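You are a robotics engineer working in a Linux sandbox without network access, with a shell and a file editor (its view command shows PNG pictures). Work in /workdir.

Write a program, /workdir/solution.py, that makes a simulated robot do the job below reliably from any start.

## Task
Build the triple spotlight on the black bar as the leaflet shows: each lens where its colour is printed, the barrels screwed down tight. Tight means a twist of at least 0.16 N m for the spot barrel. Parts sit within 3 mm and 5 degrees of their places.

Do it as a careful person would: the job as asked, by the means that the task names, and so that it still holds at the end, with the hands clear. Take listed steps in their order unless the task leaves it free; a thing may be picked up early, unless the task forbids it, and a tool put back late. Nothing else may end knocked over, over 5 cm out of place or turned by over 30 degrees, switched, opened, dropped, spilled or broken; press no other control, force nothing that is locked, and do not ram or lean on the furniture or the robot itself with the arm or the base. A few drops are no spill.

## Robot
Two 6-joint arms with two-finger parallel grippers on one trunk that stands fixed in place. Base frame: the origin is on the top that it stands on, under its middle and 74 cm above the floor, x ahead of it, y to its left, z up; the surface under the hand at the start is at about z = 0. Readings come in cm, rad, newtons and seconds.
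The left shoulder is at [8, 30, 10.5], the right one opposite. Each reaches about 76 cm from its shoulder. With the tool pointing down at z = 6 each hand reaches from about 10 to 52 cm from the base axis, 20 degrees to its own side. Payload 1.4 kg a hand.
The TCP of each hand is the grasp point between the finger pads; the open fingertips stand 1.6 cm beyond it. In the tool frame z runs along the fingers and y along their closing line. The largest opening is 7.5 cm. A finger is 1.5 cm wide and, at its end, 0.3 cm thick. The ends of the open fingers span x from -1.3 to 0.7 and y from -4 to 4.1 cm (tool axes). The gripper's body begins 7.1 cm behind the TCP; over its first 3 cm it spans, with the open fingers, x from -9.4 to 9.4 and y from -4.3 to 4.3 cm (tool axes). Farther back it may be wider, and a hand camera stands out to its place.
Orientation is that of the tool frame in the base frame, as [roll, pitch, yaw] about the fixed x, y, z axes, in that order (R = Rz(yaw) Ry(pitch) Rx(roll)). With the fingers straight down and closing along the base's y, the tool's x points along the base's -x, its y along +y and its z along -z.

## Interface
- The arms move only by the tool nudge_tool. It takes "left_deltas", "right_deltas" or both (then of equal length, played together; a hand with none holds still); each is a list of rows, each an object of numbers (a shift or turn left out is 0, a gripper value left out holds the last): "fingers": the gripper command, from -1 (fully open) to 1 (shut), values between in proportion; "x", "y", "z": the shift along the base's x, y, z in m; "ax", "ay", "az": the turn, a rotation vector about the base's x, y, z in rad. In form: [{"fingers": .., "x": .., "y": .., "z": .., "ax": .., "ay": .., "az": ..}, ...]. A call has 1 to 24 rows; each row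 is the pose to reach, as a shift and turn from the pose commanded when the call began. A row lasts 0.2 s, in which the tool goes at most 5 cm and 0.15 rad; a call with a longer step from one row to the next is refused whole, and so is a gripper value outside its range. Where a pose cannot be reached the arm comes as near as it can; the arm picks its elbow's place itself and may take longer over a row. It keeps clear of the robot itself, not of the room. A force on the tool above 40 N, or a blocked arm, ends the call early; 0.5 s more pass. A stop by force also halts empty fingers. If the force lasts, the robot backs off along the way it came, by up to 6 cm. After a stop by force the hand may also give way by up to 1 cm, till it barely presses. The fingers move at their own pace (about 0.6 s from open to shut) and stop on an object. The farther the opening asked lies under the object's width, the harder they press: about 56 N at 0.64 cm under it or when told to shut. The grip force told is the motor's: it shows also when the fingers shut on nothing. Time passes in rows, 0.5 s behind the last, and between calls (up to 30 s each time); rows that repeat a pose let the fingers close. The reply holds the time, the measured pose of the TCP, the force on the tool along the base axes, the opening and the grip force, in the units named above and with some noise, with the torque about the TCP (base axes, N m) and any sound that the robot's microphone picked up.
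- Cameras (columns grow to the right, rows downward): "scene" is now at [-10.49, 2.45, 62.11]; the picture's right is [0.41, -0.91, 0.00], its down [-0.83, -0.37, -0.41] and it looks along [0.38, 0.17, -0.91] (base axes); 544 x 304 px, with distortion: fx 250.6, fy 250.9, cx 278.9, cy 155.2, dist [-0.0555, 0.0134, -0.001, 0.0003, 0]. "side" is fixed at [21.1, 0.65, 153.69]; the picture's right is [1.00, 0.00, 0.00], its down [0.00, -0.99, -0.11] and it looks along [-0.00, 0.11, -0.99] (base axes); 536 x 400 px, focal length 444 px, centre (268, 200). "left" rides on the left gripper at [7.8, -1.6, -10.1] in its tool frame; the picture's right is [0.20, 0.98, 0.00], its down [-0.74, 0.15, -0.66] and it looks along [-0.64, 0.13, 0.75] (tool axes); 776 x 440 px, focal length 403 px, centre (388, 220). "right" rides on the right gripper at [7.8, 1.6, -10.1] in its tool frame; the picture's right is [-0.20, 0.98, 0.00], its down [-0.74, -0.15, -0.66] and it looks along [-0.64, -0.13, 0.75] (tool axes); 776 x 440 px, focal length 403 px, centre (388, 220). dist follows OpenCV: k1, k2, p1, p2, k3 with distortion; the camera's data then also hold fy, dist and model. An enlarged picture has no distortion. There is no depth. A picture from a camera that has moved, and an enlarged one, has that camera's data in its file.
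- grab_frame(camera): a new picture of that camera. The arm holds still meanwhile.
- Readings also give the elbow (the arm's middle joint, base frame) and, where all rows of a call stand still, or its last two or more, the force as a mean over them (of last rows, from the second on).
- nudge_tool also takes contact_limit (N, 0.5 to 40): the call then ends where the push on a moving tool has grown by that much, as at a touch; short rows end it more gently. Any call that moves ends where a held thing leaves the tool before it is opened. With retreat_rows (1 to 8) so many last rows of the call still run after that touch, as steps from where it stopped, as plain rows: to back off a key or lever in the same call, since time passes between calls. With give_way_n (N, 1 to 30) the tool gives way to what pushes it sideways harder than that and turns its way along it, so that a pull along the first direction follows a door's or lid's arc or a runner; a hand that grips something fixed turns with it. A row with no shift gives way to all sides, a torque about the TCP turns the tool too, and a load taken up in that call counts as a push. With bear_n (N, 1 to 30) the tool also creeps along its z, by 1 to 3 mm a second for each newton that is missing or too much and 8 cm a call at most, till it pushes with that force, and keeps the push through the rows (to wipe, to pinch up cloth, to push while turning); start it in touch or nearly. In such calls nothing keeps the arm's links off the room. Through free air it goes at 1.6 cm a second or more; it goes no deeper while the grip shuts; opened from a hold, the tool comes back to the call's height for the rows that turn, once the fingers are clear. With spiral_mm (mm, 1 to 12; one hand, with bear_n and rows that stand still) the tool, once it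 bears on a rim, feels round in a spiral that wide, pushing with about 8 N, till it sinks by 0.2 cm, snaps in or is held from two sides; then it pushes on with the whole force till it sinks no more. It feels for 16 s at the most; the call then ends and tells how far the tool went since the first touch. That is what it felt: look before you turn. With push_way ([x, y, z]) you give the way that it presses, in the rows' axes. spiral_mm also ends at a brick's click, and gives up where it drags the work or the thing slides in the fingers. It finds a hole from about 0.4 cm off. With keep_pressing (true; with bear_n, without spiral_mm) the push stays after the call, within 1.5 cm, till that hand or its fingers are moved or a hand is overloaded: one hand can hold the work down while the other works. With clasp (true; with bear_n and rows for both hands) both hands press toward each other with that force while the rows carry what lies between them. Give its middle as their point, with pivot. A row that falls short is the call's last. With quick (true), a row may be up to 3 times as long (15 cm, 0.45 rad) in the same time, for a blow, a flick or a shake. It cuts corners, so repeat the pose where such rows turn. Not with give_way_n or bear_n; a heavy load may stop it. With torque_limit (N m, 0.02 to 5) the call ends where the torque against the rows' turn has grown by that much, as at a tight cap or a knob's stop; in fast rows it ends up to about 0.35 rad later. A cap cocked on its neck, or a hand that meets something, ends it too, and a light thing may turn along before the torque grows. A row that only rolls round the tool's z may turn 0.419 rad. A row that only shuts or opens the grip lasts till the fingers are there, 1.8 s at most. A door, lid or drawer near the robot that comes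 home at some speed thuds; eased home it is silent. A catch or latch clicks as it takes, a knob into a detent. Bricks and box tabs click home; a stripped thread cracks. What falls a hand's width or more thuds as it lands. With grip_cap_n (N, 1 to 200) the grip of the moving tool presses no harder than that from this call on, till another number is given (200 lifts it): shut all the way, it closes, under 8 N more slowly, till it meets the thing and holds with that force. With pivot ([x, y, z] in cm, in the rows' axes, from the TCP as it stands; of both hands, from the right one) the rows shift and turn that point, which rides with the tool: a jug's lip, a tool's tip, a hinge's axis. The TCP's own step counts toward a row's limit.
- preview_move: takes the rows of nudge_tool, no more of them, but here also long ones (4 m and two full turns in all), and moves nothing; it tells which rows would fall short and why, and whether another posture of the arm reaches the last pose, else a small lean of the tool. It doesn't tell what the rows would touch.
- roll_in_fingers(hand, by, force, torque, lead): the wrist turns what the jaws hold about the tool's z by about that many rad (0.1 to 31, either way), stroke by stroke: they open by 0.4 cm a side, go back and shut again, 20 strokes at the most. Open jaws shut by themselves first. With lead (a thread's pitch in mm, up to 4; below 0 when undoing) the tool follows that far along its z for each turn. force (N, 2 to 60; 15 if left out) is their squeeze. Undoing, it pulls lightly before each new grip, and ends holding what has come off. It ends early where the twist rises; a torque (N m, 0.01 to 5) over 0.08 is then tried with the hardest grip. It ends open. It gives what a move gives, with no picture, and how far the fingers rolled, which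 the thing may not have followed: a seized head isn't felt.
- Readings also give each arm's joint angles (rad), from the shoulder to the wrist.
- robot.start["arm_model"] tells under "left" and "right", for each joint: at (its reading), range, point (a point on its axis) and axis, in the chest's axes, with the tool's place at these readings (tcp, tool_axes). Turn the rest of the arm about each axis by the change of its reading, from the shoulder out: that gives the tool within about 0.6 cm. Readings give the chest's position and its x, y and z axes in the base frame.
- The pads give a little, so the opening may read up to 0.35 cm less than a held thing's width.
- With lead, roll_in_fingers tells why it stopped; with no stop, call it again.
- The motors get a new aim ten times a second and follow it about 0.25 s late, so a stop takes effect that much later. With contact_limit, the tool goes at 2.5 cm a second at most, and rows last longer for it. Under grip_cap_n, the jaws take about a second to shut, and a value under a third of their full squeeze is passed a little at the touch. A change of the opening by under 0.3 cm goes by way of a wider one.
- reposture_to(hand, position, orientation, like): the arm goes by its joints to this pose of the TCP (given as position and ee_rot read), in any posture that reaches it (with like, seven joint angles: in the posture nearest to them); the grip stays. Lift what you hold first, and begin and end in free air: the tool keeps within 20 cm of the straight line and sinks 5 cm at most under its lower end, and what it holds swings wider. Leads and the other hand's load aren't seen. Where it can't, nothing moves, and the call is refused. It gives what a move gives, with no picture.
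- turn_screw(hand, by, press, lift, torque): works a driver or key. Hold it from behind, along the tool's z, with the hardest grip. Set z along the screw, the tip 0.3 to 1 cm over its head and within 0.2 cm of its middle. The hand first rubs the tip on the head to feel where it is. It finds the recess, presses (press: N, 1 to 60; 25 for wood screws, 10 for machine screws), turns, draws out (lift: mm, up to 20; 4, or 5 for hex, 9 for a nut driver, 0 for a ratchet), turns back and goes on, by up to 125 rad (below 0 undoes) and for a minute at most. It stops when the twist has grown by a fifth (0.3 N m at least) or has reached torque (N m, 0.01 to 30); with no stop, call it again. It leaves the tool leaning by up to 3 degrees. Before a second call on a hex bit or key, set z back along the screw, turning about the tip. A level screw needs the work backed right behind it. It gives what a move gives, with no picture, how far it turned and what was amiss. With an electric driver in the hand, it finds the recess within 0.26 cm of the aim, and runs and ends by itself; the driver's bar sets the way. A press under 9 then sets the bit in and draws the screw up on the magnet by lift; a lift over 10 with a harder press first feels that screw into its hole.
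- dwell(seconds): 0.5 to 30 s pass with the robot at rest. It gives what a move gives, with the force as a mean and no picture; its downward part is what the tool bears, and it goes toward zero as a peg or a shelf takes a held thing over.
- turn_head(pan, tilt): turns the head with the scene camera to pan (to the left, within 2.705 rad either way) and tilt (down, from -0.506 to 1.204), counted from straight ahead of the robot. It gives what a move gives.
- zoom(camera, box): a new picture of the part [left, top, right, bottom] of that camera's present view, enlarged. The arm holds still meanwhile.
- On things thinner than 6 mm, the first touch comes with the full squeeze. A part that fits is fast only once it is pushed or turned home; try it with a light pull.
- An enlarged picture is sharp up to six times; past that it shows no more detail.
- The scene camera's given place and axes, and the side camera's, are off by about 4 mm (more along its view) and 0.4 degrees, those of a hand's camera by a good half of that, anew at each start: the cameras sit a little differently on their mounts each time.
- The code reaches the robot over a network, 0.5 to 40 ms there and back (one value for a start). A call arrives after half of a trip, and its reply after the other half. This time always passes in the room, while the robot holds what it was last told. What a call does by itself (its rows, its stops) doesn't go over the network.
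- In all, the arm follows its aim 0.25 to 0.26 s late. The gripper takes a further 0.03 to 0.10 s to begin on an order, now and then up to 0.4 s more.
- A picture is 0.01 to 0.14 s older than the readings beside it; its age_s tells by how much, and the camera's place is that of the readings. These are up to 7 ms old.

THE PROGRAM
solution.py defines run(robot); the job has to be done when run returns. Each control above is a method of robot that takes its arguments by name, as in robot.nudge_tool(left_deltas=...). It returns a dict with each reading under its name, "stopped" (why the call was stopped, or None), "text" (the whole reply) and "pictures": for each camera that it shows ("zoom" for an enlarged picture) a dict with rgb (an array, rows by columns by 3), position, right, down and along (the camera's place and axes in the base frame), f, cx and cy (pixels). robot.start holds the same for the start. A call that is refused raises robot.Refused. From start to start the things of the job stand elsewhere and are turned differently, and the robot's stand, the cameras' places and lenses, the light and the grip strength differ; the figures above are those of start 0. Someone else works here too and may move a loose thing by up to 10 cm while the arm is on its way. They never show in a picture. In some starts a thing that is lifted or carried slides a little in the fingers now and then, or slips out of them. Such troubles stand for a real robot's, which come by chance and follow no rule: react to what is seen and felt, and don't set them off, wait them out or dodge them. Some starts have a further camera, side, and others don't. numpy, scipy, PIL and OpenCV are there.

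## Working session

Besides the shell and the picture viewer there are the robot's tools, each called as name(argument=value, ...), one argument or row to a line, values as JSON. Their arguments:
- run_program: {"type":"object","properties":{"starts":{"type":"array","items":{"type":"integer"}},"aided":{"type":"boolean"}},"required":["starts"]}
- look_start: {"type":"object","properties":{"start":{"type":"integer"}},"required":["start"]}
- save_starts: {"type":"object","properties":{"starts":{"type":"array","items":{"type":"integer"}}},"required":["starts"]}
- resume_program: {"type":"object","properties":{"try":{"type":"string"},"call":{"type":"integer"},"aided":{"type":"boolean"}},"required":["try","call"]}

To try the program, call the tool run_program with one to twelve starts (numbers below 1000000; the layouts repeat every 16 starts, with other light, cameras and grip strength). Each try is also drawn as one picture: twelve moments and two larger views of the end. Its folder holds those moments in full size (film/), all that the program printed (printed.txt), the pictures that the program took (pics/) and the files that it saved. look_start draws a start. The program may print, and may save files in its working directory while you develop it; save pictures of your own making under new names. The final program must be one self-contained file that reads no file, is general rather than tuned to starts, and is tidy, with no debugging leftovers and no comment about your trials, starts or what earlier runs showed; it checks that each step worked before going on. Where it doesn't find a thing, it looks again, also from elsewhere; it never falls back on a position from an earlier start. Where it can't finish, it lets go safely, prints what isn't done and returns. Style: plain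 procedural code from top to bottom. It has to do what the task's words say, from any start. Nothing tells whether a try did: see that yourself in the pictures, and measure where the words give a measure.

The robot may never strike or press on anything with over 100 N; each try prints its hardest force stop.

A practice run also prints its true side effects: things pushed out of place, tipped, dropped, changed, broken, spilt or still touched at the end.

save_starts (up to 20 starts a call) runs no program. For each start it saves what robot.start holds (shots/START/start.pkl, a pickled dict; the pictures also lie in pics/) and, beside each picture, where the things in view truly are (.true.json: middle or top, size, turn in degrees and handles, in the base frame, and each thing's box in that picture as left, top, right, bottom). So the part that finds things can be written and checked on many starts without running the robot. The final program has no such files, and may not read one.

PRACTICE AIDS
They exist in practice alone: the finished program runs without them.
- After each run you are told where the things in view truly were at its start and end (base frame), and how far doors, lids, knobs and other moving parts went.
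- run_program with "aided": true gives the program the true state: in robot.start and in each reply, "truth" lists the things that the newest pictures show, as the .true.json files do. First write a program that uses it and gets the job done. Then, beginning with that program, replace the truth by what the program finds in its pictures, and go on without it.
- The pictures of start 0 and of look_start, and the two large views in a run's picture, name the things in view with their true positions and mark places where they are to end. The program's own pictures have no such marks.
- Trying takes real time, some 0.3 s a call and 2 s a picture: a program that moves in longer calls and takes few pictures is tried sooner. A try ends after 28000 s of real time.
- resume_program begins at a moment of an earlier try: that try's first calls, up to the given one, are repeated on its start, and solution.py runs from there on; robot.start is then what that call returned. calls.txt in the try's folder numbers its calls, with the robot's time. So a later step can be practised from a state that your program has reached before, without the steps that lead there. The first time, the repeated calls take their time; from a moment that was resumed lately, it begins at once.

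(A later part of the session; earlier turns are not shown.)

```bash
cd /workdir; cat src/10_head.py src/20_geom.py src/30_track.py
```

```text
"""Builds the triple spotlight: heat sinks, LED modules, reflector cups, lenses, barrels.

The head camera maps the table. Each grasp and each insertion is then steered by the hand's
camera, which fits edge models of the parts, and is checked by another look afterwards.
Lengths are in cm, angles in rad, poses are 4 x 4 matrices in the base frame.
"""
import contextlib
import itertools
from collections import Counter

import cv2
import numpy as np
from scipy import ndimage
from scipy.spatial.transform import Rotation

HANDS = ("left", "right")
UP = np.array([0.0, 0.0, 1.0])

# The arm: joint ranges (the elbow is kept bent), how far friction keeps each joint behind its command,
# and the run-up that settles this.
LOW = np.array([-2.58, -1.536, 0.62, -1.536, -1.536, -2.06])
HIGH = np.array([2.58, 2.06, 3.054, 1.5, 1.536, 2.06])
LAG_RISING = np.array([0.0087, 0.017, 0.018, 0.024, 0.018, 0.014])
LAG_FALLING = np.array([0.0087, 0.026, 0.018, 0.024, 0.018, 0.014])
RUN_UP = np.array([0.012, 0.016, 0.016, 0.02, 0.02, 0.02])
READING_SIGNS = {"left": np.array([-1, 1, 1, 1, -1, -1]), "right": np.ones(6)}
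WRIST_TO_TCP = np.array([4.4, 0.0, 16.63])

# Points on the motor that stands out from the wrist, in the tool frame of a hand that is neither yawed nor rolled.
WRIST_MOTOR = np.array([(x, 3.2 * np.cos(angle), 3.2 * np.sin(angle)) for x in (-2.5, -5.6, -8.8)
                        for angle in np.arange(8) * np.pi / 4]) - WRIST_TO_TCP

# A finger's outline in the tool frame: x, distance outward from the pad, z.
FINGER_INNER = np.array([[0.6, 0, 1.48], [-0.51, 0, 1.48], [-1.73, 0, 0.13], [-4.99, 0.23, -3.4]])
FINGER_OUTER = np.array([[0.6, 0.26, 1.48], [0.6, 0.75, -1.24], [0.6, 2.15, -4.6]])

# The parts, each in a frame at the middle of its underside.
# solids: cylinders (radius, bottom, top); rings: circular edges (radius, height); face: the clearest of them;
# tip: height of the fingertips in the grasp; seat: its height when fitted; depth: how far it slides in.
PARTS = {
    "sink": dict(solids=[(2.1, 1.0, 2.8)], rings=[(2.04, 2.8), (2.1, 2.74), (2.1, 1.0)],
                 face=(2.08, 2.8), tip=1.45, seat=2.4, depth=1.0),
    "led": dict(solids=[(2.0, 0.0, 0.6), (1.35, 0.6, 1.2)],
                rings=[(2.0, 0.6), (2.0, 0.0), (1.35, 0.6), (1.35, 1.2), (1.04, 1.2)],
                face=(2.0, 0.6), tip=0.14, seat=5.2, depth=0.8),
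    "cup": dict(solids=[(2.2, 0.5, 2.3)], rings=[(1.96, 2.3), (2.2, 2.3), (2.2, 0.5)],
                face=(2.1, 2.3), tip=1.0, seat=5.9, depth=0.5),
    "lens": dict(solids=[(2.2, 0.4, 1.2)], rings=[(2.12, 1.2), (2.2, 1.115), (2.2, 0.4)],
                 face=(2.17, 1.15), tip=0.72, seat=7.8, depth=0.4),
    "barrel": dict(solids=[(2.8, 0.0, 7.0)], rings=[(1.93, 7.0), (2.72, 7.0), (2.8, 6.9), (2.8, 0.0)],
                   face=(1.93, 7.0), tip=4.2, seat=2.4, depth=6.6),
}
ORDER, KEYED = list(PARTS), ("sink", "led")
SEATS = (-10.0, 0.0, 10.0)
PIN_OFFSET, PIN_RADIUS = 1.7, 0.2
NOTCH_HALF_WIDTH, NOTCH_ROOT = 0.26, 1.45
BAR_HALF_LENGTH, BAR_HALF_WIDTH, BAR_TOP = 15.4, 4.2, 2.4
COLLAR_RADIUS, COLLAR_TOP, THREAD_START, POCKET = 2.33, 3.4, 0.5, (1.54, 1.04)

# How the parts look along circles (radius, height[, half of the arc that faces the camera]): the ranges of
# warmth and lightness, compared with the table's, of the lightness's spread and of its deepest dip.
GREY, EVEN = (-0.75, -0.18), (0.0, 0.09)
LOOKS = {
    ("sink", None): {(0.6, 2.8): dict(warmth=GREY, lightness=(-0.05, 9), spread=EVEN),
                     (1.2, 2.8): dict(spread=EVEN), (1.7, 3.1): dict(warmth=GREY, dip=(0.25, 9))},
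    ("led", None): {(0.4, 0.7): dict(warmth=(0.3, 9)), (1.2, 1.2): dict(warmth=GREY, lightness=(0.4, 9)),
                    (1.7, 0.6): dict(warmth=GREY, lightness=(0.35, 9))},
    ("cup", None): {(1.3, 2.3): dict(warmth=GREY, lightness=(-0.6, 0.7), spread=(0.11, 9)),
                    (2.08, 2.3): dict(warmth=(-0.75, -0.1), lightness=(-9, 0.05)),
                    (2.2, 1.4, 1.0): dict(lightness=(-9, -0.2))},
    ("lens", "amber"): {(r, 1.2): dict(warmth=(0.45, 9), lightness=(-0.3, 9), dip=(0, 0.5)) for r in (0.6, 1.7)},
    ("lens", "white"): {(r, 1.2): dict(warmth=GREY, lightness=(0.45, 9), dip=(0, 0.2)) for r in (0.6, 1.2, 1.7)},
    ("lens", "blue"): {(r, 1.2): dict(warmth=(-9, -1.0), spread=(0, 0.2)) for r in (0.6, 1.7)},
    ("barrel", None): {(1.2, 7.0): dict(warmth=(-0.75, 0.1), lightness=(-9, 0.3)),
                       (2.36, 7.0): dict(warmth=GREY, lightness=(0.5, 9), spread=(0, 0.15)),
                       (2.8, 5.0, 1.0): dict(warmth=GREY, lightness=(0.0, 9))},
}
MAP_LOW, MAP_HIGH = np.array([-20.0, -85.0]), np.array([85.0, 85.0])

# The grasps to choose from.
TILTS = np.array([0.0, 0.1, 0.2, 0.3, 0.45, 0.6, -0.2, -0.35, -0.5, -0.65])
HEADINGS = np.arange(48) * np.pi / 24

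# The merit that a model's fit to a picture has to have, and the merit that leaves no doubt.
CONFIRMED, CERTAIN = 0.5, 0.65

# The doubt about a thing's place, lean and yaw as a hand sees it: after a long, a short and a tiny move;
# for a part on the way down to it; for a part that is held, that has been let go and that has slid.
FAR, NEAR, CLOSE = (1.2, 0.05, 0.05), (0.45, 0.025, 0.025), (0.2, 0.01, 0.01)
ABOVE, BESIDE = (0.6, 0.04, 0.05), (0.25, 0.015, 0.03)
HELD, LET_GO, SLID = (0.15, 0.015, 0.03), (0.25, 0.04, 0.05), (0.8, 0.15, 0.1)

# Grips in N: the light one slips on a barrel that has come down. Twists in N m, as read with the wrist's friction.
FIRM_GRIP, LIGHT_GRIP = 25, 12
SNUG_TWIST, TIGHT_TWIST = 0.17, 0.4

# A barrel that stops before it has been turned this far is not down.
LEAST_TURN = 4 * np.pi

# Where a hand looks for what the head cannot see: the arm's swing and reach, and the hand's turn.
LOOKOUTS = ((0.7, 16, 1.6), (0.55, 30, 1.2), (0.0, 22, 0.0), (-0.7, 20, -1.4), (0.7, 24, 0.0), (-0.7, 24, 0.0),
            (-0.5, 34, -1.4), (-0.5, 34, 1.4))

ARMS = {}


# ---------------------------------------------------------------- geometry

def turn(vector):
    return cv2.Rodrigues(np.array(vector, float))[0]


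def turn_vector(matrix):
    return Rotation.from_matrix(matrix[:3, :3]).as_rotvec()


def pose(position=(0, 0, 0), rotation=np.eye(3)):
    matrix = np.eye(4)
    matrix[:3, :3], matrix[:3, 3] = rotation, position
    return matrix


def upright(position, yaw=0.0):
    return pose(position, turn([0, 0, yaw]))


def inverse(matrix):
    return np.linalg.inv(matrix)


def carry(matrix, points):
    return np.asarray(points, float) @ matrix[:3, :3].T + matrix[:3, 3]


def raised(matrix, height):
    return pose(UP * height) @ matrix


def about(point, rotation):
    return pose(point - rotation @ point, rotation)


def yaw_of(matrix):
    return np.arctan2(matrix[1, 0] - matrix[0, 1], matrix[0, 0] + matrix[1, 1])


def lean_of(matrix):
    return np.arccos(np.clip(matrix[2, 2], -1, 1))


def wrapped(angle, period=2 * np.pi):
    return (angle + period / 2) % period - period / 2


def unit(vectors):
    return vectors / np.maximum(np.linalg.norm(vectors, axis=-1, keepdims=True), 1e-9)


def read_pose(hand, joints):
    """Forward kinematics: the tool's pose as the robot reads it."""
    rotation = turn([0, 0, joints[0]])
    position = ARMS[hand]["shoulder"] + rotation @ [2.0, 0, 0]
    for angle, link in zip(joints[1:4], ([0, 0, 26.4], [-6.0, 0, 24.5], [0, 0, 7.4])):
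        rotation = rotation @ turn([0, angle, 0])
        position = position + rotation @ link
    rotation = rotation @ turn([joints[4], 0, 0]) @ turn([0, 0, joints[5]])
    return pose(position + rotation @ WRIST_TO_TCP, rotation)


def read_joints(hand, tool):
    """Inverse kinematics of a pose as read, elbow up; None where the arm is too short."""
    wrist = carry(tool, -WRIST_TO_TCP) - ARMS[hand]["shoulder"]
    swing = np.arctan2(wrist[1], wrist[0])
    local = turn([0, 0, -swing]) @ tool[:3, :3]
    pitch = np.arctan2(local[0, 2], local[2, 2]) % (2 * np.pi)
    out = np.hypot(wrist[0], wrist[1]) - 2.0 - 7.4 * np.sin(pitch)
    high = wrist[2] - 7.4 * np.cos(pitch)
    upper, fore = 26.4, np.hypot(6.0, 24.5)
    cosine = (out ** 2 + high ** 2 - upper ** 2 - fore ** 2) / (2 * upper * fore)
    if abs(cosine) > 0.99:
        return None
    bend = np.arccos(cosine)
    shoulder = np.arctan2(out, high) - np.arctan2(fore * np.sin(bend), upper + fore * cosine)
    elbow = bend + np.arctan2(6.0, 24.5)
    return np.array([swing, shoulder, elbow, pitch - shoulder - elbow,
                     -np.arcsin(np.clip(local[1, 2], -1, 1)), np.arctan2(local[1, 0], local[1, 1])])


def slant_at(hand, position):
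    """The turn from the tool as read to the true tool; it swings round with the arm."""
    return turn(turn([0, 0, bearing(hand, position)]) @ ARMS[hand]["slant"])


def tool_pose(hand, joints):
    """The tool's true pose, as far as the camera has shown it."""
    tool = read_pose(hand, joints)
    position = tool[:3, 3] + ARMS[hand]["shift"]
    return pose(position, slant_at(hand, position) @ tool[:3, :3])


def joints_for(hand, tool):
    return read_joints(hand, pose(tool[:3, 3] - ARMS[hand]["shift"], slant_at(hand, tool[:3, 3]).T @ tool[:3, :3]))


def upper_limits(joints):
    """The wrist comes to its stop at a lower reading as the arm stretches."""
    return HIGH - [0, 0, 0, 0.12 * max(0.0, 1.75 - joints[2]), 0, 0]


def joint_room(joints):
    """How far the joints are from the nearest end of their ranges."""
    return -1.0 if joints is None else min((joints - LOW).min(), (upper_limits(joints) - joints).min())


def tool_now(hand):
    return tool_pose(hand, ARMS[hand]["read"])


def square_under(hand):
    return tuple(4.0 * np.round(tool_now(hand)[:2, 3] / 4.0))


def expect_error(hand, place):
    """Takes the readings' error to be like those that the camera has shown near this place."""
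    arm = ARMS[hand]
    if arm["errors"]:
        weights = (1 + ((np.array(list(arm["errors"])) - place[:2]) ** 2).sum(1) / 36) ** -2
        arm["shift"], arm["slant"] = np.average(list(arm["errors"].values()), axis=0, weights=weights)


def pointing(heading, tilt=0.0):
    """Fingers down, their camera looking toward the heading, and leaning that way by the tilt."""
    return turn([0, 0, heading]) @ turn([0, -tilt, 0]) @ np.diag([-1.0, 1.0, -1.0])


def reach_of(hand, points):
    return np.linalg.norm((points - ARMS[hand]["shoulder"])[..., :2], axis=-1)


def bearing(hand, point):
    offset = point[:2] - ARMS[hand]["shoulder"][:2]
    return np.arctan2(offset[1], offset[0])


# ---------------------------------------------------------------- edge models and their fit to a picture

def circle(radius, height, centre=0.0, count=56):
    """An edge is an array of rows: a point and the direction of the edge there."""
    angle = (np.arange(count) + 0.5) * 2 * np.pi / count
    cos, sin = np.cos(angle), np.sin(angle)
    return np.c_[centre + radius * cos, radius * sin, np.full(count, height), -sin, cos, 0 * cos]


def segment(start, end, count):
    start, end = np.array(start, float), np.array(end, float)
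    share = np.linspace(0.1, 0.9, count)[:, None]
    return np.c_[start + share * (end - start), np.tile(unit(end - start), (count, 1))]


def flanks(radius, bottom, top, eye, centre=0.0, count=5):
    """The two straight outlines of a standing cylinder."""
    toward = np.arctan2(eye[1], eye[0] - centre)
    spread = np.arccos(min(1.0, radius / np.hypot(eye[1], eye[0] - centre)))
    feet = [(centre + radius * np.cos(a), radius * np.sin(a)) for a in (toward - spread, toward + spread)]
    return np.vstack([segment((x, y, bottom), (x, y, top), count) for x, y in feet])


def keyed_edges(kind, eye):
    """The edges that show how a part is turned: a sink's pins, an LED's notches."""
    edges = []
    for side in (-1, 1):
        if kind == "sink":
            foot = circle(PIN_RADIUS, 2.8, side * PIN_OFFSET, 28)
            facing = np.cross(foot[:, 3:], eye - foot[:, :3])[:, 2] < 0
            edges += [flanks(PIN_RADIUS, 2.8, 3.35, eye, side * PIN_OFFSET, 6), foot[facing]]
        if kind == "led":
            root, rim = side * NOTCH_ROOT, side * 1.98
            edges.append(segment((root, -NOTCH_HALF_WIDTH, 0.6), (root, NOTCH_HALF_WIDTH, 0.6), 4))
            for y in (-NOTCH_HALF_WIDTH, NOTCH_HALF_WIDTH):
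                edges += [segment((root, y, 0.6), (rim, y, 0.6), 6), segment((rim, y, 0), (rim, y, 0.6), 4)]
    return edges


def bar_edges():
    edges = []
    for x in SEATS:
        edges += [circle(COLLAR_RADIUS, COLLAR_TOP, x, 40), circle(2.42, BAR_TOP, x, 40)]
        corners = [(x + i * POCKET[0], j * POCKET[1], COLLAR_TOP) for i, j in ((1, 1), (-1, 1), (-1, -1), (1, -1))]
        edges += [segment(a, b, 7) for a, b in zip(corners, corners[1:] + corners[:1])]
    for side in (-1, 1):
        x, y, z = side * BAR_HALF_LENGTH, side * BAR_HALF_WIDTH, BAR_TOP - 0.1
        edges += [segment((-18, y, z), (18, y, z), 100), segment((x, -y, z), (x, y, z), 24)]
    return edges


def edges_of(kind, eye):
    if kind == "bar":
        return np.vstack(bar_edges())
    rings = np.vstack([circle(radius, height) for radius, height in PARTS[kind]["rings"]])
    if kind == "led":
        rings = rings[(np.abs(rings[:, 1]) > NOTCH_HALF_WIDTH + 0.05) | (np.abs(rings[:, 0]) < 1.5)]
    return np.vstack([rings] + [flanks(*solid, eye) for solid in PARTS[kind]["solids"]] + keyed_edges(kind, eye))


def solids_of(kind, placed):
    if kind == "bar":
        return [(placed @ pose((x, 0, 0)), COLLAR_RADIUS, BAR_TOP, COLLAR_TOP) for x in SEATS]
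    return [(placed, *solid) for solid in PARTS[kind]["solids"]]


def hidden(points, eye, solids, margin):
    """Which points lie behind one of the cylinders, these being grown by the margin."""
    result = np.zeros(len(points), bool)
    for placed, radius, bottom, top in solids:
        start = carry(inverse(placed), points)
        ray = carry(inverse(placed), eye) - start
        ends = (np.array([[bottom - margin], [top + margin]]) - start[:, 2]) / ray[:, 2]
        first, last = np.maximum(ends.min(0), 0), np.minimum(ends.max(0), 1)
        nearest = -(start[:, :2] * ray[:, :2]).sum(1) / np.maximum((ray[:, :2] ** 2).sum(1), 1e-9)
        closest = start[:, :2] + np.clip(nearest, first, np.maximum(first, last))[:, None] * ray[:, :2]
        result |= (first < last) & (np.linalg.norm(closest, axis=1) < radius + margin)
    return result


def project(view, points):
    local = carry(inverse(view["pose"]), points)
    return local[..., :2] / np.maximum(local[..., 2:], 0.5) * view["f"] + view["centre"]


def sample(image, pixels):
    pixels = np.clip(pixels - 0.5, -1e4, 1e4).astype(np.float32)
    return cv2.remap(image, pixels[..., 0], pixels[..., 1], cv2.INTER_LINEAR, borderMode=cv2.BORDER_REPLICATE)


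def in_frame(view, pixels, border=3):
    return ((pixels > border) & (pixels < np.array(view["rgb"].shape[1::-1]) - border)).all(-1)


def finger_points(width, side):
    outline = np.vstack([FINGER_INNER, [[-8.5, 0.3, -6.5], [-8.5, 3.0, -6.5]], FINGER_OUTER, [[0.6, 0, -6.5]]])
    return (outline + [0, width / 2, 0]) * [1, side, 1]


def behind_fingers(view, points):
    result = np.zeros(len(points), bool)
    if "tool" not in view:
        return result
    pixels = project(view, points)
    across = carry(inverse(view["tool"]), points)[:, 1]
    for side in (-1, 1):
        hull = cv2.convexHull(project(view, carry(view["tool"], finger_points(view["width"], side))).astype(np.float32))
        for index in np.flatnonzero(side * across > view["width"] / 2 + 0.15):
            result[index] |= cv2.pointPolygonTest(hull, tuple(pixels[index].tolist()), True) > -view["f"] * 0.01
    return result


def visible_edges(view, group, placed, blockers=()):
    """The edges in view, in the base frame, of a rigid group of (kind, pose within the group)."""
    eye = view["pose"][:3, 3]
    edges, own = [], []
    for kind, local in group:
        member = placed @ local
        rows = finger_edges(view["width"]) if kind == "fingers" else edges_of(kind, carry(inverse(member), eye))
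        edges.append(np.c_[carry(member, rows[:, :3]), rows[:, 3:] @ member[:3, :3].T])
        own += [] if kind == "fingers" else solids_of(kind, member)
    edges = np.vstack(edges)
    others = [solid for kind, member in blockers for solid in solids_of(kind, member)]
    points = edges[:, :3]
    unseen = hidden(points, eye, own, -0.04) | hidden(points, eye, others, 0.12) | behind_fingers(view, points)
    return edges[~unseen & in_frame(view, project(view, points))]


def finger_edges(width):
    edges = []
    for side, outline in itertools.product((-1, 1), (FINGER_INNER, FINGER_OUTER)):
        corners = (outline + [0, width / 2, 0]) * [1, side, 1]
        edges += [segment(a, b, 14) for a, b in zip(corners, corners[1:])]
    return np.vstack(edges)


def edge_pixels(view, edges):
    """Where the edges lie in the picture, and their unit normals there."""
    pixels = project(view, edges[:, :3])
    along = unit(project(view, edges[:, :3] + 0.01 * edges[:, 3:]) - pixels)
    return pixels, np.c_[along[:, 1], -along[:, 0]]


def direction_field(rgb, blur):
    """Per pixel, the direction of the edge as a doubled angle, its length near 1 on a clear edge."""
    image = cv2.GaussianBlur(np.sqrt(rgb.astype(np.float32)), (0, 0), blur)
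    dx, dy = cv2.Sobel(image, -1, 1, 0) * blur / 8, cv2.Sobel(image, -1, 0, 1) * blur / 8
    strength = np.sqrt((dx * dx + dy * dy).sum(2))
    field = np.dstack([(dx * dx - dy * dy).sum(2), 2 * (dx * dy).sum(2)])
    return field / ((strength + 1e-6) * (strength + 0.35))[..., None]


def agreement(field, pixels, normals):
    values = sample(field, pixels)
    return (values[..., 0] * (normals[:, 0] ** 2 - normals[:, 1] ** 2)
            + values[..., 1] * 2 * normals[:, 0] * normals[:, 1]).mean(-1)


def pixels_per_cm(view, point):
    return view["f"] / max(carry(inverse(view["pose"]), point)[2], 1.0)


def thinned(view, edges, spacing):
    """Edges spread evenly over the picture, about so many cm apart."""
    cells = project(view, edges[:, :3]) // (spacing * pixels_per_cm(view, edges[:, :3].mean(0)))
    return edges[np.unique(cells, axis=0, return_index=True)[1]]


def rigid_moves(values, centre):
    """The matrices for rows of six values: a shift, and a turn about the centre."""
    moves = np.tile(np.eye(4), (len(values), 1, 1))
    moves[:, :3, :3] = Rotation.from_rotvec(values[:, 3:]).as_matrix()
    moves[:, :3, 3] = values[:, :3] + centre - moves[:, :3, :3] @ centre
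    return moves


def agreements(view, edges, moves, blur):
    """For many small rigid moves, how well the edges then agree with the picture."""
    edges = edges[::len(edges) // 200 + 1]
    field = direction_field(view["rgb"], max(1.0, blur * pixels_per_cm(view, edges[:, :3].mean(0))))
    normals = edge_pixels(view, edges)[1]
    scores = []
    for some in np.array_split(moves, len(moves) // 2000 + 1):
        points = edges[:, :3] @ some[:, :3, :3].transpose(0, 2, 1) + some[:, None, :3, 3]
        scores.append(agreement(field, project(view, points), normals))
    return np.concatenate(scores)


def search_moves(view, edges, centre, spread):
    """A few likely moves, from a scatter that is narrowed stage by stage."""
    if len(edges) < 20:
        return []
    scatter = np.random.default_rng(0).normal
    tries = scatter(size=(int(25000 * spread[0]), 6)) * spread
    for blur in np.geomspace(max(spread[0] / 5, 0.08), 0.06, 2 + int(3 * spread[0])):
        scores = agreements(view, thinned(view, edges, 2 * blur), rigid_moves(tries, centre), blur)
        best = tries[np.argsort(0.002 * ((tries / spread) ** 2).sum(1) - scores)[:200]]
        steps = scatter(size=(6000, 6)) * blur * np.minimum(2 * spread / spread[0], np.repeat((1, 0.12), 3))
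        tries = np.vstack([best, np.repeat(best, 30, axis=0) + steps])
    kept = []
    for option in best:
        if len(kept) < 4 and all(np.linalg.norm((option - other) * np.repeat((1, 8), 3)) > 0.5 for other in kept):
            kept.append(option)
    return rigid_moves(np.array(kept), centre)


def search_yaw(view, kind, placed, reach=np.pi / 2):
    """Turns a sink or an LED to where its pins or notches agree best with the picture."""
    if kind not in KEYED:
        return placed
    eye = view["pose"][:3, 3]
    field = direction_field(view["rgb"], max(1.0, 0.04 * pixels_per_cm(view, placed[:3, 3])))
    options, scores = [placed @ upright((0, 0, 0), yaw) for yaw in np.arange(-reach, reach, 0.025)], []
    for option in options:
        rows = np.vstack(keyed_edges(kind, carry(inverse(option), eye)))
        edges = np.c_[carry(option, rows[:, :3]), rows[:, 3:] @ option[:3, :3].T]
        edges = edges[~hidden(edges[:, :3], eye, solids_of(kind, option), -0.04)]
        pixels, normals = edge_pixels(view, edges)
        scores.append(agreement(field, pixels[None], normals)[0] * len(edges))
    return options[int(np.argmax(scores))]


def edge_offsets(image, pixels, normals, reach):
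    """Along each normal, how far off the likeliest edge lies, and how clear it is."""
    steps = np.arange(-reach - 1, reach + 1.01, 0.5)
    line = pixels[:, None] + steps[None, :, None] * normals[:, None]
    along = np.c_[-normals[:, 1], normals[:, 0]][:, None]
    profile = sum(sample(image, line + k * along) for k in (-1.5, 0, 1.5)) / 3
    slope = np.linalg.norm(profile[:, 2:] - profile[:, :-2], axis=2)
    before, here, after = slope[:, :-2], slope[:, 1:-1], slope[:, 2:]
    score = np.where((here >= after) & (here > before), np.sqrt(here) * np.exp(-(steps[2:-2] / reach) ** 2), 0)
    pick = np.arange(len(pixels)), score.argmax(1)
    curve = np.minimum(before[pick] - 2 * here[pick] + after[pick], -1e-9)
    offsets = steps[2:-2][pick[1]] + np.clip(0.25 * (before[pick] - after[pick]) / curve, -0.5, 0.5)
    return offsets, np.clip(here[pick] / 0.35, 0, 1) ** 2 * (score.max(1) > 0)


def fit_edges(view, group, placed, expected, centre, spread, blockers=()):
    """Refines the pose of a group. The spread tells how far it may be shifted from the expected one, and turned.

    Returns the pose and its merit: the share of the edges in view that the picture confirms, less for an unlikely pose.
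    """
    image = cv2.GaussianBlur(np.sqrt(view["rgb"].astype(np.float32)), (0, 0), 1.0)
    scale, change = pixels_per_cm(view, centre), placed @ inverse(expected)
    moved = np.r_[carry(change, centre) - centre, turn_vector(change)]
    for window in np.maximum(np.geomspace(0.2, 0.04, 8) * scale, 2.0):
        edges = visible_edges(view, group, placed, blockers)
        if len(edges) < 20:
            return placed, 0.0
        pixels, normals = edge_pixels(view, edges)
        offsets, clarity = edge_offsets(image, pixels, normals, window)
        local = carry(inverse(view["pose"]), edges[:, :3])
        pull = np.c_[normals, -(normals * local[:, :2]).sum(1) / local[:, 2]] * view["f"] / local[:, 2:]
        pull = pull @ view["pose"][:3, :3].T
        jacobian = np.c_[pull, np.cross(edges[:, :3] - centre - moved[:3], pull)]
        step, noise = np.zeros(6), max(2.2, 0.055 * scale)
        for softness in (0.8, 0.5, 0.35, 0.3, 0.3):
            weights = clarity / (1 + ((offsets - jacobian @ step) / (softness * window)) ** 2) ** 2 / noise ** 2
            step = np.linalg.solve(jacobian.T @ (jacobian * weights[:, None]) + np.diag(spread ** -2.0),
                                   jacobian.T @ (weights * offsets) - moved / spread ** 2)
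        moved += step
        placed = rigid_moves(moved[None], centre)[0] @ expected
    confirmed = np.mean((clarity > 0.25) & (np.abs(offsets - jacobian @ step) < max(1.3, 0.04 * scale)))
    return placed, confirmed - 0.004 * np.sum((moved / spread) ** 2)


def best_of(*fits):
    return max(fits, key=lambda fit: fit[1])


def locate(view, group, expected, centre, doubt, blockers=()):
    """The best pose of a group, and its merit. The doubt is that of its centre's place, of its lean and of its yaw."""
    spread = np.repeat(doubt, (3, 2, 1))
    moves = search_moves(view, visible_edges(view, group, expected, blockers), centre, spread)
    return best_of(*[fit_edges(view, group, move @ expected, expected, centre, spread, blockers)
                     for move in [np.eye(4), *moves]])


def fit_part(view, kind, expected, doubt, yaw_reach=0.0):
    """The same for one part, whose yaw may be off by as much as the given reach."""
    centre = carry(expected, (0, 0, 0.6 * extent(kind)[1]))
    placed, merit = locate(view, alone(kind), expected, centre, doubt)
    if kind not in KEYED or not yaw_reach:
        return placed, merit
    placed = search_yaw(view, kind, placed, yaw_reach)
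    expected = expected @ upright((0, 0, 0), yaw_of(inverse(expected) @ placed))
    return fit_edges(view, alone(kind), placed, expected, centre, np.repeat((*doubt[:2], 0.1), (3, 2, 1)))
```

```bash
cd /workdir; cat src/35_find.py src/40_move.py
```

```text
# ---------------------------------------------------------------- finding things in a picture

def ground_points(view, pixels, height):
    """Where the rays through the pixels meet a level plane."""
    rays = np.c_[(pixels - view["centre"]) / view["f"], np.ones(len(pixels))] @ view["pose"][:3, :3].T
    eye = view["pose"][:3, 3]
    return eye + rays * (eye[2] - height) / np.maximum(-rays[:, 2:], 0.3)


def shades(view):
    """Per pixel, how much warmer and how much lighter than the table it is, as logarithms."""
    if "shades" not in view:
        image = np.log(cv2.GaussianBlur(view["rgb"].astype(np.float32), (0, 0), 1.0) + 8)
        image = np.dstack([image[..., 0] - image[..., 2], image.mean(2)])
        brown = image[::4, ::4][np.abs(image[::4, ::4, 0] - 0.5) < 0.28]
        view["shades"] = (image - (np.median(brown, axis=0) if len(brown) > 200 else [0.5, 4.7])).astype(np.float32)
    return view["shades"]


def level_grid(low, high, step, height):
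    x, y = np.meshgrid(np.arange(low[0], high[0], step), np.arange(low[1], high[1], step), indexing="ij")
    return np.dstack([x, y, np.full(x.shape, height)])


def ring_centres(view, radius, height, step=0.15):
    """The places on the table over which a level circle of that size shows, each with its clarity."""
    rows, columns = view["rgb"].shape[:2]
    corners = ground_points(view, np.array([(0, 0), (columns, 0), (0, rows), (columns, rows)], float), height)
    low, high = np.maximum(corners.min(0)[:2], MAP_LOW), np.minimum(corners.max(0)[:2], MAP_HIGH)
    if (high - low).min() < 6:
        return []
    grid = level_grid(low, high, step, height)
    pixels = project(view, grid)
    field = direction_field(sample(view["rgb"], pixels), 1.1) * in_frame(view, pixels)[..., None]
    u, v = np.meshgrid(*[np.arange(-3, 3.01, step)] * 2)
    ring = np.exp(-((np.hypot(u, v) - radius) / step) ** 2)
    clarity = sum(cv2.filter2D(field[..., k], -1, ring / ring.sum() * wave(2 * np.arctan2(v, u)))
                  for k, wave in enumerate((np.cos, np.sin)))
    peaks = (clarity > 0.42) & (clarity == cv2.dilate(clarity, np.ones((9, 9))))
    return list(zip(grid[peaks] * [1, 1, 0], clarity[peaks]))


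def probe(view, centre, radius, height, half_arc=3.06):
    """The shades along a level circle, or along the arc of it that faces the camera."""
    toward = view["pose"][:2, 3] - centre[:2]
    angles = np.arctan2(toward[1], toward[0]) + np.linspace(-half_arc, half_arc, 40)
    points = centre + np.c_[radius * np.cos(angles), radius * np.sin(angles), np.full(40, height)]
    return sample(shades(view), project(view, points)[None])[0]


def looks_like(view, centre, look):
    for place, ranges in look.items():
        warmth, lightness = probe(view, centre, *place).T
        least, lower, middle, upper = np.percentile(lightness, (1, 25, 50, 75))
        measures = dict(warmth=np.median(warmth), lightness=middle, spread=upper - lower, dip=middle - least)
        if not all(low <= measures[name] <= high for name, (low, high) in ranges.items()):
            return False
    return True


def spot_parts(view):
    """The parts that stand on the table in this picture."""
    things = []
    for kind, part in PARTS.items():
        radius, height = part["face"]
        for centre, clarity in ring_centres(view, radius, height):
            whole = in_frame(view, project(view, centre + UP * height), radius * pixels_per_cm(view, centre))
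            if whole and np.mean(np.abs(probe(view, centre, extent(kind)[0] + 1.2, 0.0)[:, 0]) < 0.21) > 0.3:
                things += [dict(kind=kind, colour=colour, pose=upright(centre), clarity=clarity)
                           for (name, colour), look in LOOKS.items() if name == kind and looks_like(view, centre, look)]
    return distinct(things)


def distance(thing, other):
    return np.linalg.norm((thing["pose"] - other["pose"])[:2, 3])


def distinct(things):
    kept = []
    for thing in sorted(things, key=lambda thing: -thing["clarity"]):
        if all(distance(thing, other) > 3.5 for other in kept):
            kept.append(thing)
    return kept


def share_of_views(views, test, height, step):
    """A map of the table: the share of the pictures of each place in which its shade passes the test."""
    grid = level_grid(MAP_LOW, MAP_HIGH, step, height)
    passed, seen = np.zeros((2, *grid.shape[:2]), np.float32)
    for view in views:
        pixels = project(view, grid)
        passed += test(sample(shades(view), pixels)) & in_frame(view, pixels)
        seen += in_frame(view, pixels)
    return passed / np.maximum(seen, 1)


def spot_bar(views, step=0.5):
    """The pose of a dark oblong of the bar's size that has brass at its seats."""
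    dark = share_of_views(views, lambda shade: (shade[..., 0] < -0.2) & (shade[..., 1] < 0), BAR_TOP, step)
    brass = share_of_views(views, lambda shade: shade[..., 0] > 0.3, COLLAR_TOP, step)
    offsets = level_grid((-19, -19), (19.1, 19.1), step, 0.0)
    best = (-np.inf, None)
    for yaw in np.arange(0, np.pi, 0.04):
        x, y, _ = np.abs(offsets @ turn([0, 0, yaw])).transpose(2, 0, 1)
        outside = np.maximum(x - BAR_HALF_LENGTH, y - BAR_HALF_WIDTH)
        from_seat = np.hypot(np.minimum(x, np.abs(x - SEATS[2])), y)
        terms = ((dark, (outside < 0) & (from_seat > 3), 1.0), (dark, np.abs(outside - 1.6) < 1.0, -1.0),
                 (brass, np.abs(from_seat - 2.0) < 0.5, 0.5))
        match = sum(cv2.filter2D(layer, -1, weight * mask / mask.sum()) for layer, mask, weight in terms)
        if match.max() > best[0]:
            cell = np.array(np.unravel_index(match.argmax(), match.shape))
            best = (match.max(), upright((*(MAP_LOW + step * cell), 0), yaw))
    return best[1]


def printed_warmth(view, bar):
    """For each seat, how much warmer (amber) or colder (blue) than the bar the print beside it is."""
    strips = []
    for x in SEATS:
        strip = level_grid((-2.4, 2.8), (2.4, 3.95), 0.07, BAR_TOP).reshape(-1, 3)
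        points = carry(bar, np.vstack([strip, strip * [1, -1, 1]]) + [x, 0, 0])
        pixels = project(view, points)
        seen = in_frame(view, pixels) & ~hidden(points, view["pose"][:3, 3], solids_of("bar", bar), 0.25)
        strips.append(sample(shades(view), pixels[None])[0][seen, 0])
    if min(map(len, strips)) < 500:
        return np.zeros(len(SEATS))
    return np.array([np.percentile(strip, (8, 92)).sum() - 2 * np.median(strip) for strip in strips])


def shows_on_seat(view, bar, seat, kind, leeway):
    """Whether that kind of part is uppermost on a seat. A fitted barrel is not dark inside."""
    looks = [{place: ranges for place, ranges in look.items() if kind != "barrel" or place[0] > 2}
             for (name, _), look in LOOKS.items() if name == kind]
    places = level_grid((-leeway, -leeway), (leeway + 0.1, leeway + 0.1), 0.25, PARTS[kind]["seat"]).reshape(-1, 3)
    return any(looks_like(view, carry(bar, place + [SEATS[seat], 0, 0]), look) for place in places for look in looks)


def overhang_map(views):
    """For each square cm, how far it lies beyond the bare table: under the leaflet, a carton or past an edge."""
    bare = share_of_views(views, lambda shade: (np.abs(shade + [0.04, 0]) < [0.16, 0.65]).all(-1), 0.0, 1.0) > 0.1
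    bare = cv2.morphologyEx(bare.astype(np.uint8), cv2.MORPH_OPEN, np.ones((3, 3)))
    patches = ndimage.label(bare)[0]
    large = np.bincount(patches.ravel())[patches] > 60
    grid = level_grid(MAP_LOW, MAP_HIGH, 1.0, 0.0)
    robot = (clearances(grid.reshape(-1, 3), np.array(robot_columns(None))) < 2).reshape(bare.shape)
    bare = ndimage.distance_transform_edt(~(bare.astype(bool) & large | robot)) <= 5
    bare = ndimage.distance_transform_edt(ndimage.binary_fill_holes(bare)) > 5
    return (ndimage.distance_transform_edt(~bare) - ndimage.distance_transform_edt(bare)).astype(np.float32)


# ---------------------------------------------------------------- moving

def take_readings(reply):
    for hand in HANDS:
        angles = np.array(reply[hand + "_joint angles"])[[0, 1, 3, 4, 5, 6]] - [0, 0, 0, 0, np.pi / 2, 0]
        ARMS[hand].update(read=angles * READING_SIGNS[hand], width=reply[hand + "_grip_width"],
                          twist=reply[hand + "_wrist_torque"][2])
    return reply


def camera_pose(picture):
    left, _, right = np.linalg.svd(np.array([picture["right"], picture["down"], picture["along"]]).T)
    return pose(picture["position"], left @ right)


def set_up_arms(robot):
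    """Each arm's record. read: the joints' readings; command: what they were last told; way: how they last turned;
    still: those that the last run-in held; shift and slant: the readings' error; errors: these two as last seen over
    each square of the table; goal: the pose last travelled to; mishaps: the goals at which a step failed.
    """
    for hand in HANDS:
        points = np.array(robot.start["arm_model"][hand]["point"]) + robot.start["chest position"]
        ARMS[hand] = dict(shoulder=np.array([points[0, 0], points[0, 1], points[1, 2]]), shift=np.zeros(3),
                          slant=np.zeros(3), errors={}, way=np.ones(6), fingers=-1.0, held=None, goal=np.eye(4),
                          still=np.zeros(6, bool), mishaps=[], checked=False)
    take_readings(robot.start)
    for hand in HANDS:
        arm, picture = ARMS[hand], robot.start["pictures"][hand]
        arm["command"] = arm["read"].copy()
        arm["drawn mount"] = inverse(tool_now(hand)) @ camera_pose(picture)
        arm["mount"] = arm["drawn mount"].copy()


def lag(way):
    return np.where(way > 0, LAG_RISING, -LAG_FALLING)


def send(robot, hand, commands, **options):
    """Plays joint commands as rows of the tool's pose, splitting those that are too long."""
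    arm = ARMS[hand]
    steps, last = [], arm["command"]
    for command in commands:
        change = inverse(read_pose(hand, last)) @ read_pose(hand, command)
        count = int(max(np.linalg.norm(change[:3, 3]) / 4.5, np.linalg.norm(turn_vector(change)) / 0.135)) + 1
        steps += list(np.linspace(last, command, count + 1)[1:])
        last = command
    for first in range(0, len(steps), 24):
        origin, rows = read_pose(hand, arm["command"]), []
        for command in steps[first:first + 24]:
            tool = read_pose(hand, command)
            values = np.r_[(tool - origin)[:3, 3] / 100, turn_vector(tool @ inverse(origin)), arm["fingers"]]
            rows.append(dict(zip(("x", "y", "z", "ax", "ay", "az", "fingers"), values.tolist())))
        reply = take_readings(robot.nudge_tool(**{hand + "_deltas": rows}, **options))
        arm["command"] = arm["read"].copy() if reply["stopped"] else command
        if reply["stopped"]:
            break
    return reply


def follow(robot, hand, path, free=True, **options):
    """Leads the joints along a path, each command running ahead by the joint's friction.

    In free air, whatever a joint misses at the end corrects the record of its command.
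    """
    arm = ARMS[hand]
    commands, last, run_up = [], arm["read"], np.zeros(6)
    for joints in list(path) + [path[-1]] * 2:
        aim = np.clip(joints, LOW + 0.03, HIGH - 0.03)
        way = np.where(np.abs(aim - last) > 1e-5, np.sign(aim - last), arm["way"])
        run_up = np.where(way == arm["way"], run_up, 0) + np.abs(aim - last)
        commands.append(np.where(run_up > 1e-5, aim + lag(way), arm["command"]))
        arm["way"], last = way, aim
    reply = send(robot, hand, commands, **options)
    if arm["held"] and arm["width"] < arm["held"]["width"] - 1.0:
        kind, arm["held"] = arm["held"]["kind"], None
        raise Setback("a %s slipped out of the %s hand" % (kind, hand))
    if free and reply["stopped"]:
        raise Setback("the %s arm was stopped: %s" % (hand, reply["stopped"]))
    if free:
        miss = arm["read"] - last
        small = np.clip(miss, -0.006, 0.006)
        arm["command"] = arm["command"] + miss - small * np.where(run_up > 0.012, 0.4, 1.0)
    return reply


def nearest_joints(hand, tool, pivot=None):
    """Joints for the pose, leaning the tool outward about the pivot as little as the arm's reach demands."""
    side = turn([0, 0, bearing(hand, tool[:3, 3])]) @ [0, -1.0, 0]
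    for tilt in np.arange(0, 1.0, 0.01):
        joints = joints_for(hand, about(tool[:3, 3] if pivot is None else pivot, turn(side * tilt)) @ tool)
        if joints is not None and min(joints[2] - LOW[2], upper_limits(joints)[3] - joints[3]) > 0.035:
            return joints
    raise Setback("a place is out of the %s arm's reach" % hand)


def straight(hand, start, end, step=2.0):
    twist = turn_vector(end @ inverse(start))
    shift = (end - start)[:3, 3]
    count = int(max(np.linalg.norm(shift) / step, np.linalg.norm(twist) / (0.05 * step))) + 1
    return [nearest_joints(hand, pose(start[:3, 3] + share * shift, turn(share * twist) @ start[:3, :3]))
            for share in np.linspace(0, 1, count + 1)[1:]]


def glide(robot, hand, tool, step=2.0, **options):
    return follow(robot, hand, straight(hand, tool_now(hand), tool, step), **options)


def pinned(hand, joints, fixed, values):
    """Holds some joints at given values. The others keep the TCP, or the part held, in its place.

    Returns the joints and how far the tool leans for it.
    """
    held, tool = ARMS[hand]["held"], read_pose(hand, joints)
    pivot = held["pose"][:3, 3] if held else np.zeros(3)

    def error(trial):
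        change = inverse(tool) @ read_pose(hand, trial)
        return np.r_[carry(change, pivot) - pivot, turn_vector(change)]

    result = np.where(fixed, values, joints)
    jacobian = np.array([error(joints + 1e-4 * step) for step in np.eye(6)[~fixed]]).T / 1e-4
    for _ in range(2):
        result[~fixed] -= np.linalg.lstsq(jacobian, error(result), rcond=None)[0]
    return result, np.linalg.norm(error(result)[3:])


def may_rest(hand, joints, values):
    """Which of the two sticky joints at the shoulder can stay at these values, the others making up for it."""
    return np.array([index < 2 and pinned(hand, joints, np.arange(6) == index, values)[1] < 0.015
                     for index in range(6)])


def run_in(hand, tool, height):
    """A path that ends by coming straight down, each joint either resting or last moving in a known way."""
    arm = ARMS[hand]
    above, final = nearest_joints(hand, raised(tool, height)), nearest_joints(hand, tool)
    arm["still"] = may_rest(hand, above, final)
    resting = arm["still"] & may_rest(hand, final, arm["read"])
    final = pinned(hand, final, resting, arm["read"])[0]
    above = pinned(hand, above, arm["still"], final)[0]
    run_up = (RUN_UP + arm["still"] * [0, 0.02, 0, 0, 0, 0]) * ~resting
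    back = above - np.where(final - above < -1e-4, -run_up, run_up)
    path = straight(hand, tool_now(hand), tool_pose(hand, back))
    path = [pinned(hand, joints, resting, arm["read"])[0] for joints in path]
    return path + list(np.linspace(back, above, 4)) + list(np.linspace(above, final, 5)[1:])


def settle(robot, hand, tool):
    """Comes to rest at a pose in free air. A hand that twice falls short on the same side has met something."""
    last = np.zeros(3)
    for _ in range(3):
        follow(robot, hand, run_in(hand, tool, 0.8))
        miss = (tool_now(hand) - tool)[:3, 3]
        if np.linalg.norm(miss) < 0.7:
            return
        if miss @ last > 0.6:
            break
        last = miss
    raise Setback("the %s hand is held up short of its place" % hand)


def sink_by(robot, hand, depth):
    """Goes on straight down from a run-in, keeping the commands' lead over the joints."""
    arm, tool = ARMS[hand], tool_now(hand)
    path = straight(hand, tool, raised(tool, -depth), 0.25)
    path = [pinned(hand, joints, arm["still"], arm["read"])[0] for joints in path + path[-1:]]
    return send(robot, hand, [joints + arm["command"] - arm["read"] for joints in path])


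def relax(robot, hand):
    """Takes the load off what the hand presses on."""
    send(robot, hand, [ARMS[hand]["read"]] * 2)


def lift(robot, hand, height):
    glide(robot, hand, raised(tool_now(hand), height), 0.8)


def set_opening(robot, hand, width, **options):
    ARMS[hand]["fingers"] = float(np.clip(1 - width / 3.75, -1, 1))
    return send(robot, hand, [ARMS[hand]["command"]] * 3, **options)


class Setback(Exception):
    """A step did not work; it may be tried again from a fresh look."""


# ---------------------------------------------------------------- looking with a hand's camera

def as_view(picture):
    return dict(rgb=picture["rgb"], pose=camera_pose(picture), f=picture["f"],
                centre=np.array([picture["cx"], picture["cy"]]))


def enlarged(robot, camera, middle, half_height):
    """A picture of part of the camera's view, which has no distortion."""
    size = np.array(robot.start["pictures"][camera]["rgb"].shape[1::-1], float)
    half = size / size[1] * np.clip(half_height, size[1] / 12, size[1] / 2)
    middle = np.clip(middle, half, size - half)
    box = np.round(np.r_[middle - half, middle + half]).astype(int).tolist()
    return as_view(robot.zoom(camera=camera, box=box)["pictures"]["zoom"])


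def hand_view(robot, hand, point=None, radius=100.0):
    """A picture from the hand that shows so many cm around the point."""
    arm, whole = ARMS[hand], aim_view(as_view(robot.start["pictures"][hand]), hand)
    point = whole["pose"][:3, 3] + 15 * whole["pose"][:3, 2] if point is None else point
    view = enlarged(robot, hand, project(whole, point), radius * pixels_per_cm(whole, point))
    joints = read_joints(hand, view["pose"] @ inverse(arm["drawn mount"]))
    if joints is not None and np.abs(joints - arm["read"]).max() < 0.05:
        arm["read"] = joints
    return aim_view(view, hand)


def aim_view(view, hand):
    tool = tool_now(hand)
    view.update(pose=tool @ ARMS[hand]["mount"], tool=tool, width=ARMS[hand]["width"])
    return view


def level(hand, view, placed, known, fixed=False):
    """Corrects the arm's readings so that a thing seen stands upright at its known height; gives its pose then.

    For a fixed thing, its known place and yaw count as well.
    """
    arm, point = ARMS[hand], tool_now(hand)[:3, 3]
    rotation = known[:3, :3] @ placed[:3, :3].T if fixed else turn(unit(np.cross(placed[:3, 2], UP)) * lean_of(placed))
    placed = about(point, rotation) @ placed
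    step = (known - placed)[:3, 3] * (1.0 if fixed else UP)
    slant = turn([0, 0, -bearing(hand, point + step)]) @ turn_vector(rotation @ slant_at(hand, point))
    if np.linalg.norm(slant) > 0.25 or np.linalg.norm(arm["shift"] + step) > 5.0:
        raise Setback("a sighting does not fit the %s arm's readings" % hand)
    arm.update(shift=arm["shift"] + step, slant=slant)
    arm["errors"][square_under(hand)] = arm["shift"], slant
    aim_view(view, hand)
    return pose(step) @ placed


def calibrate_mount(robot, hand):
    """Finds how the camera really sits on the hand from the outline of the open fingers."""
    arm = ARMS[hand]
    tool = tool_now(hand)
    view = hand_view(robot, hand, carry(tool, (0, 0, -1)), 5.0)
    del view["tool"]
    seen, merit = locate(view, alone("fingers"), tool, tool[:3, 3], (0.4, 0.008, 0.008))
    if merit > 0.6:
        arm["mount"] = inverse(seen) @ view["pose"]
    return merit > 0.6
```

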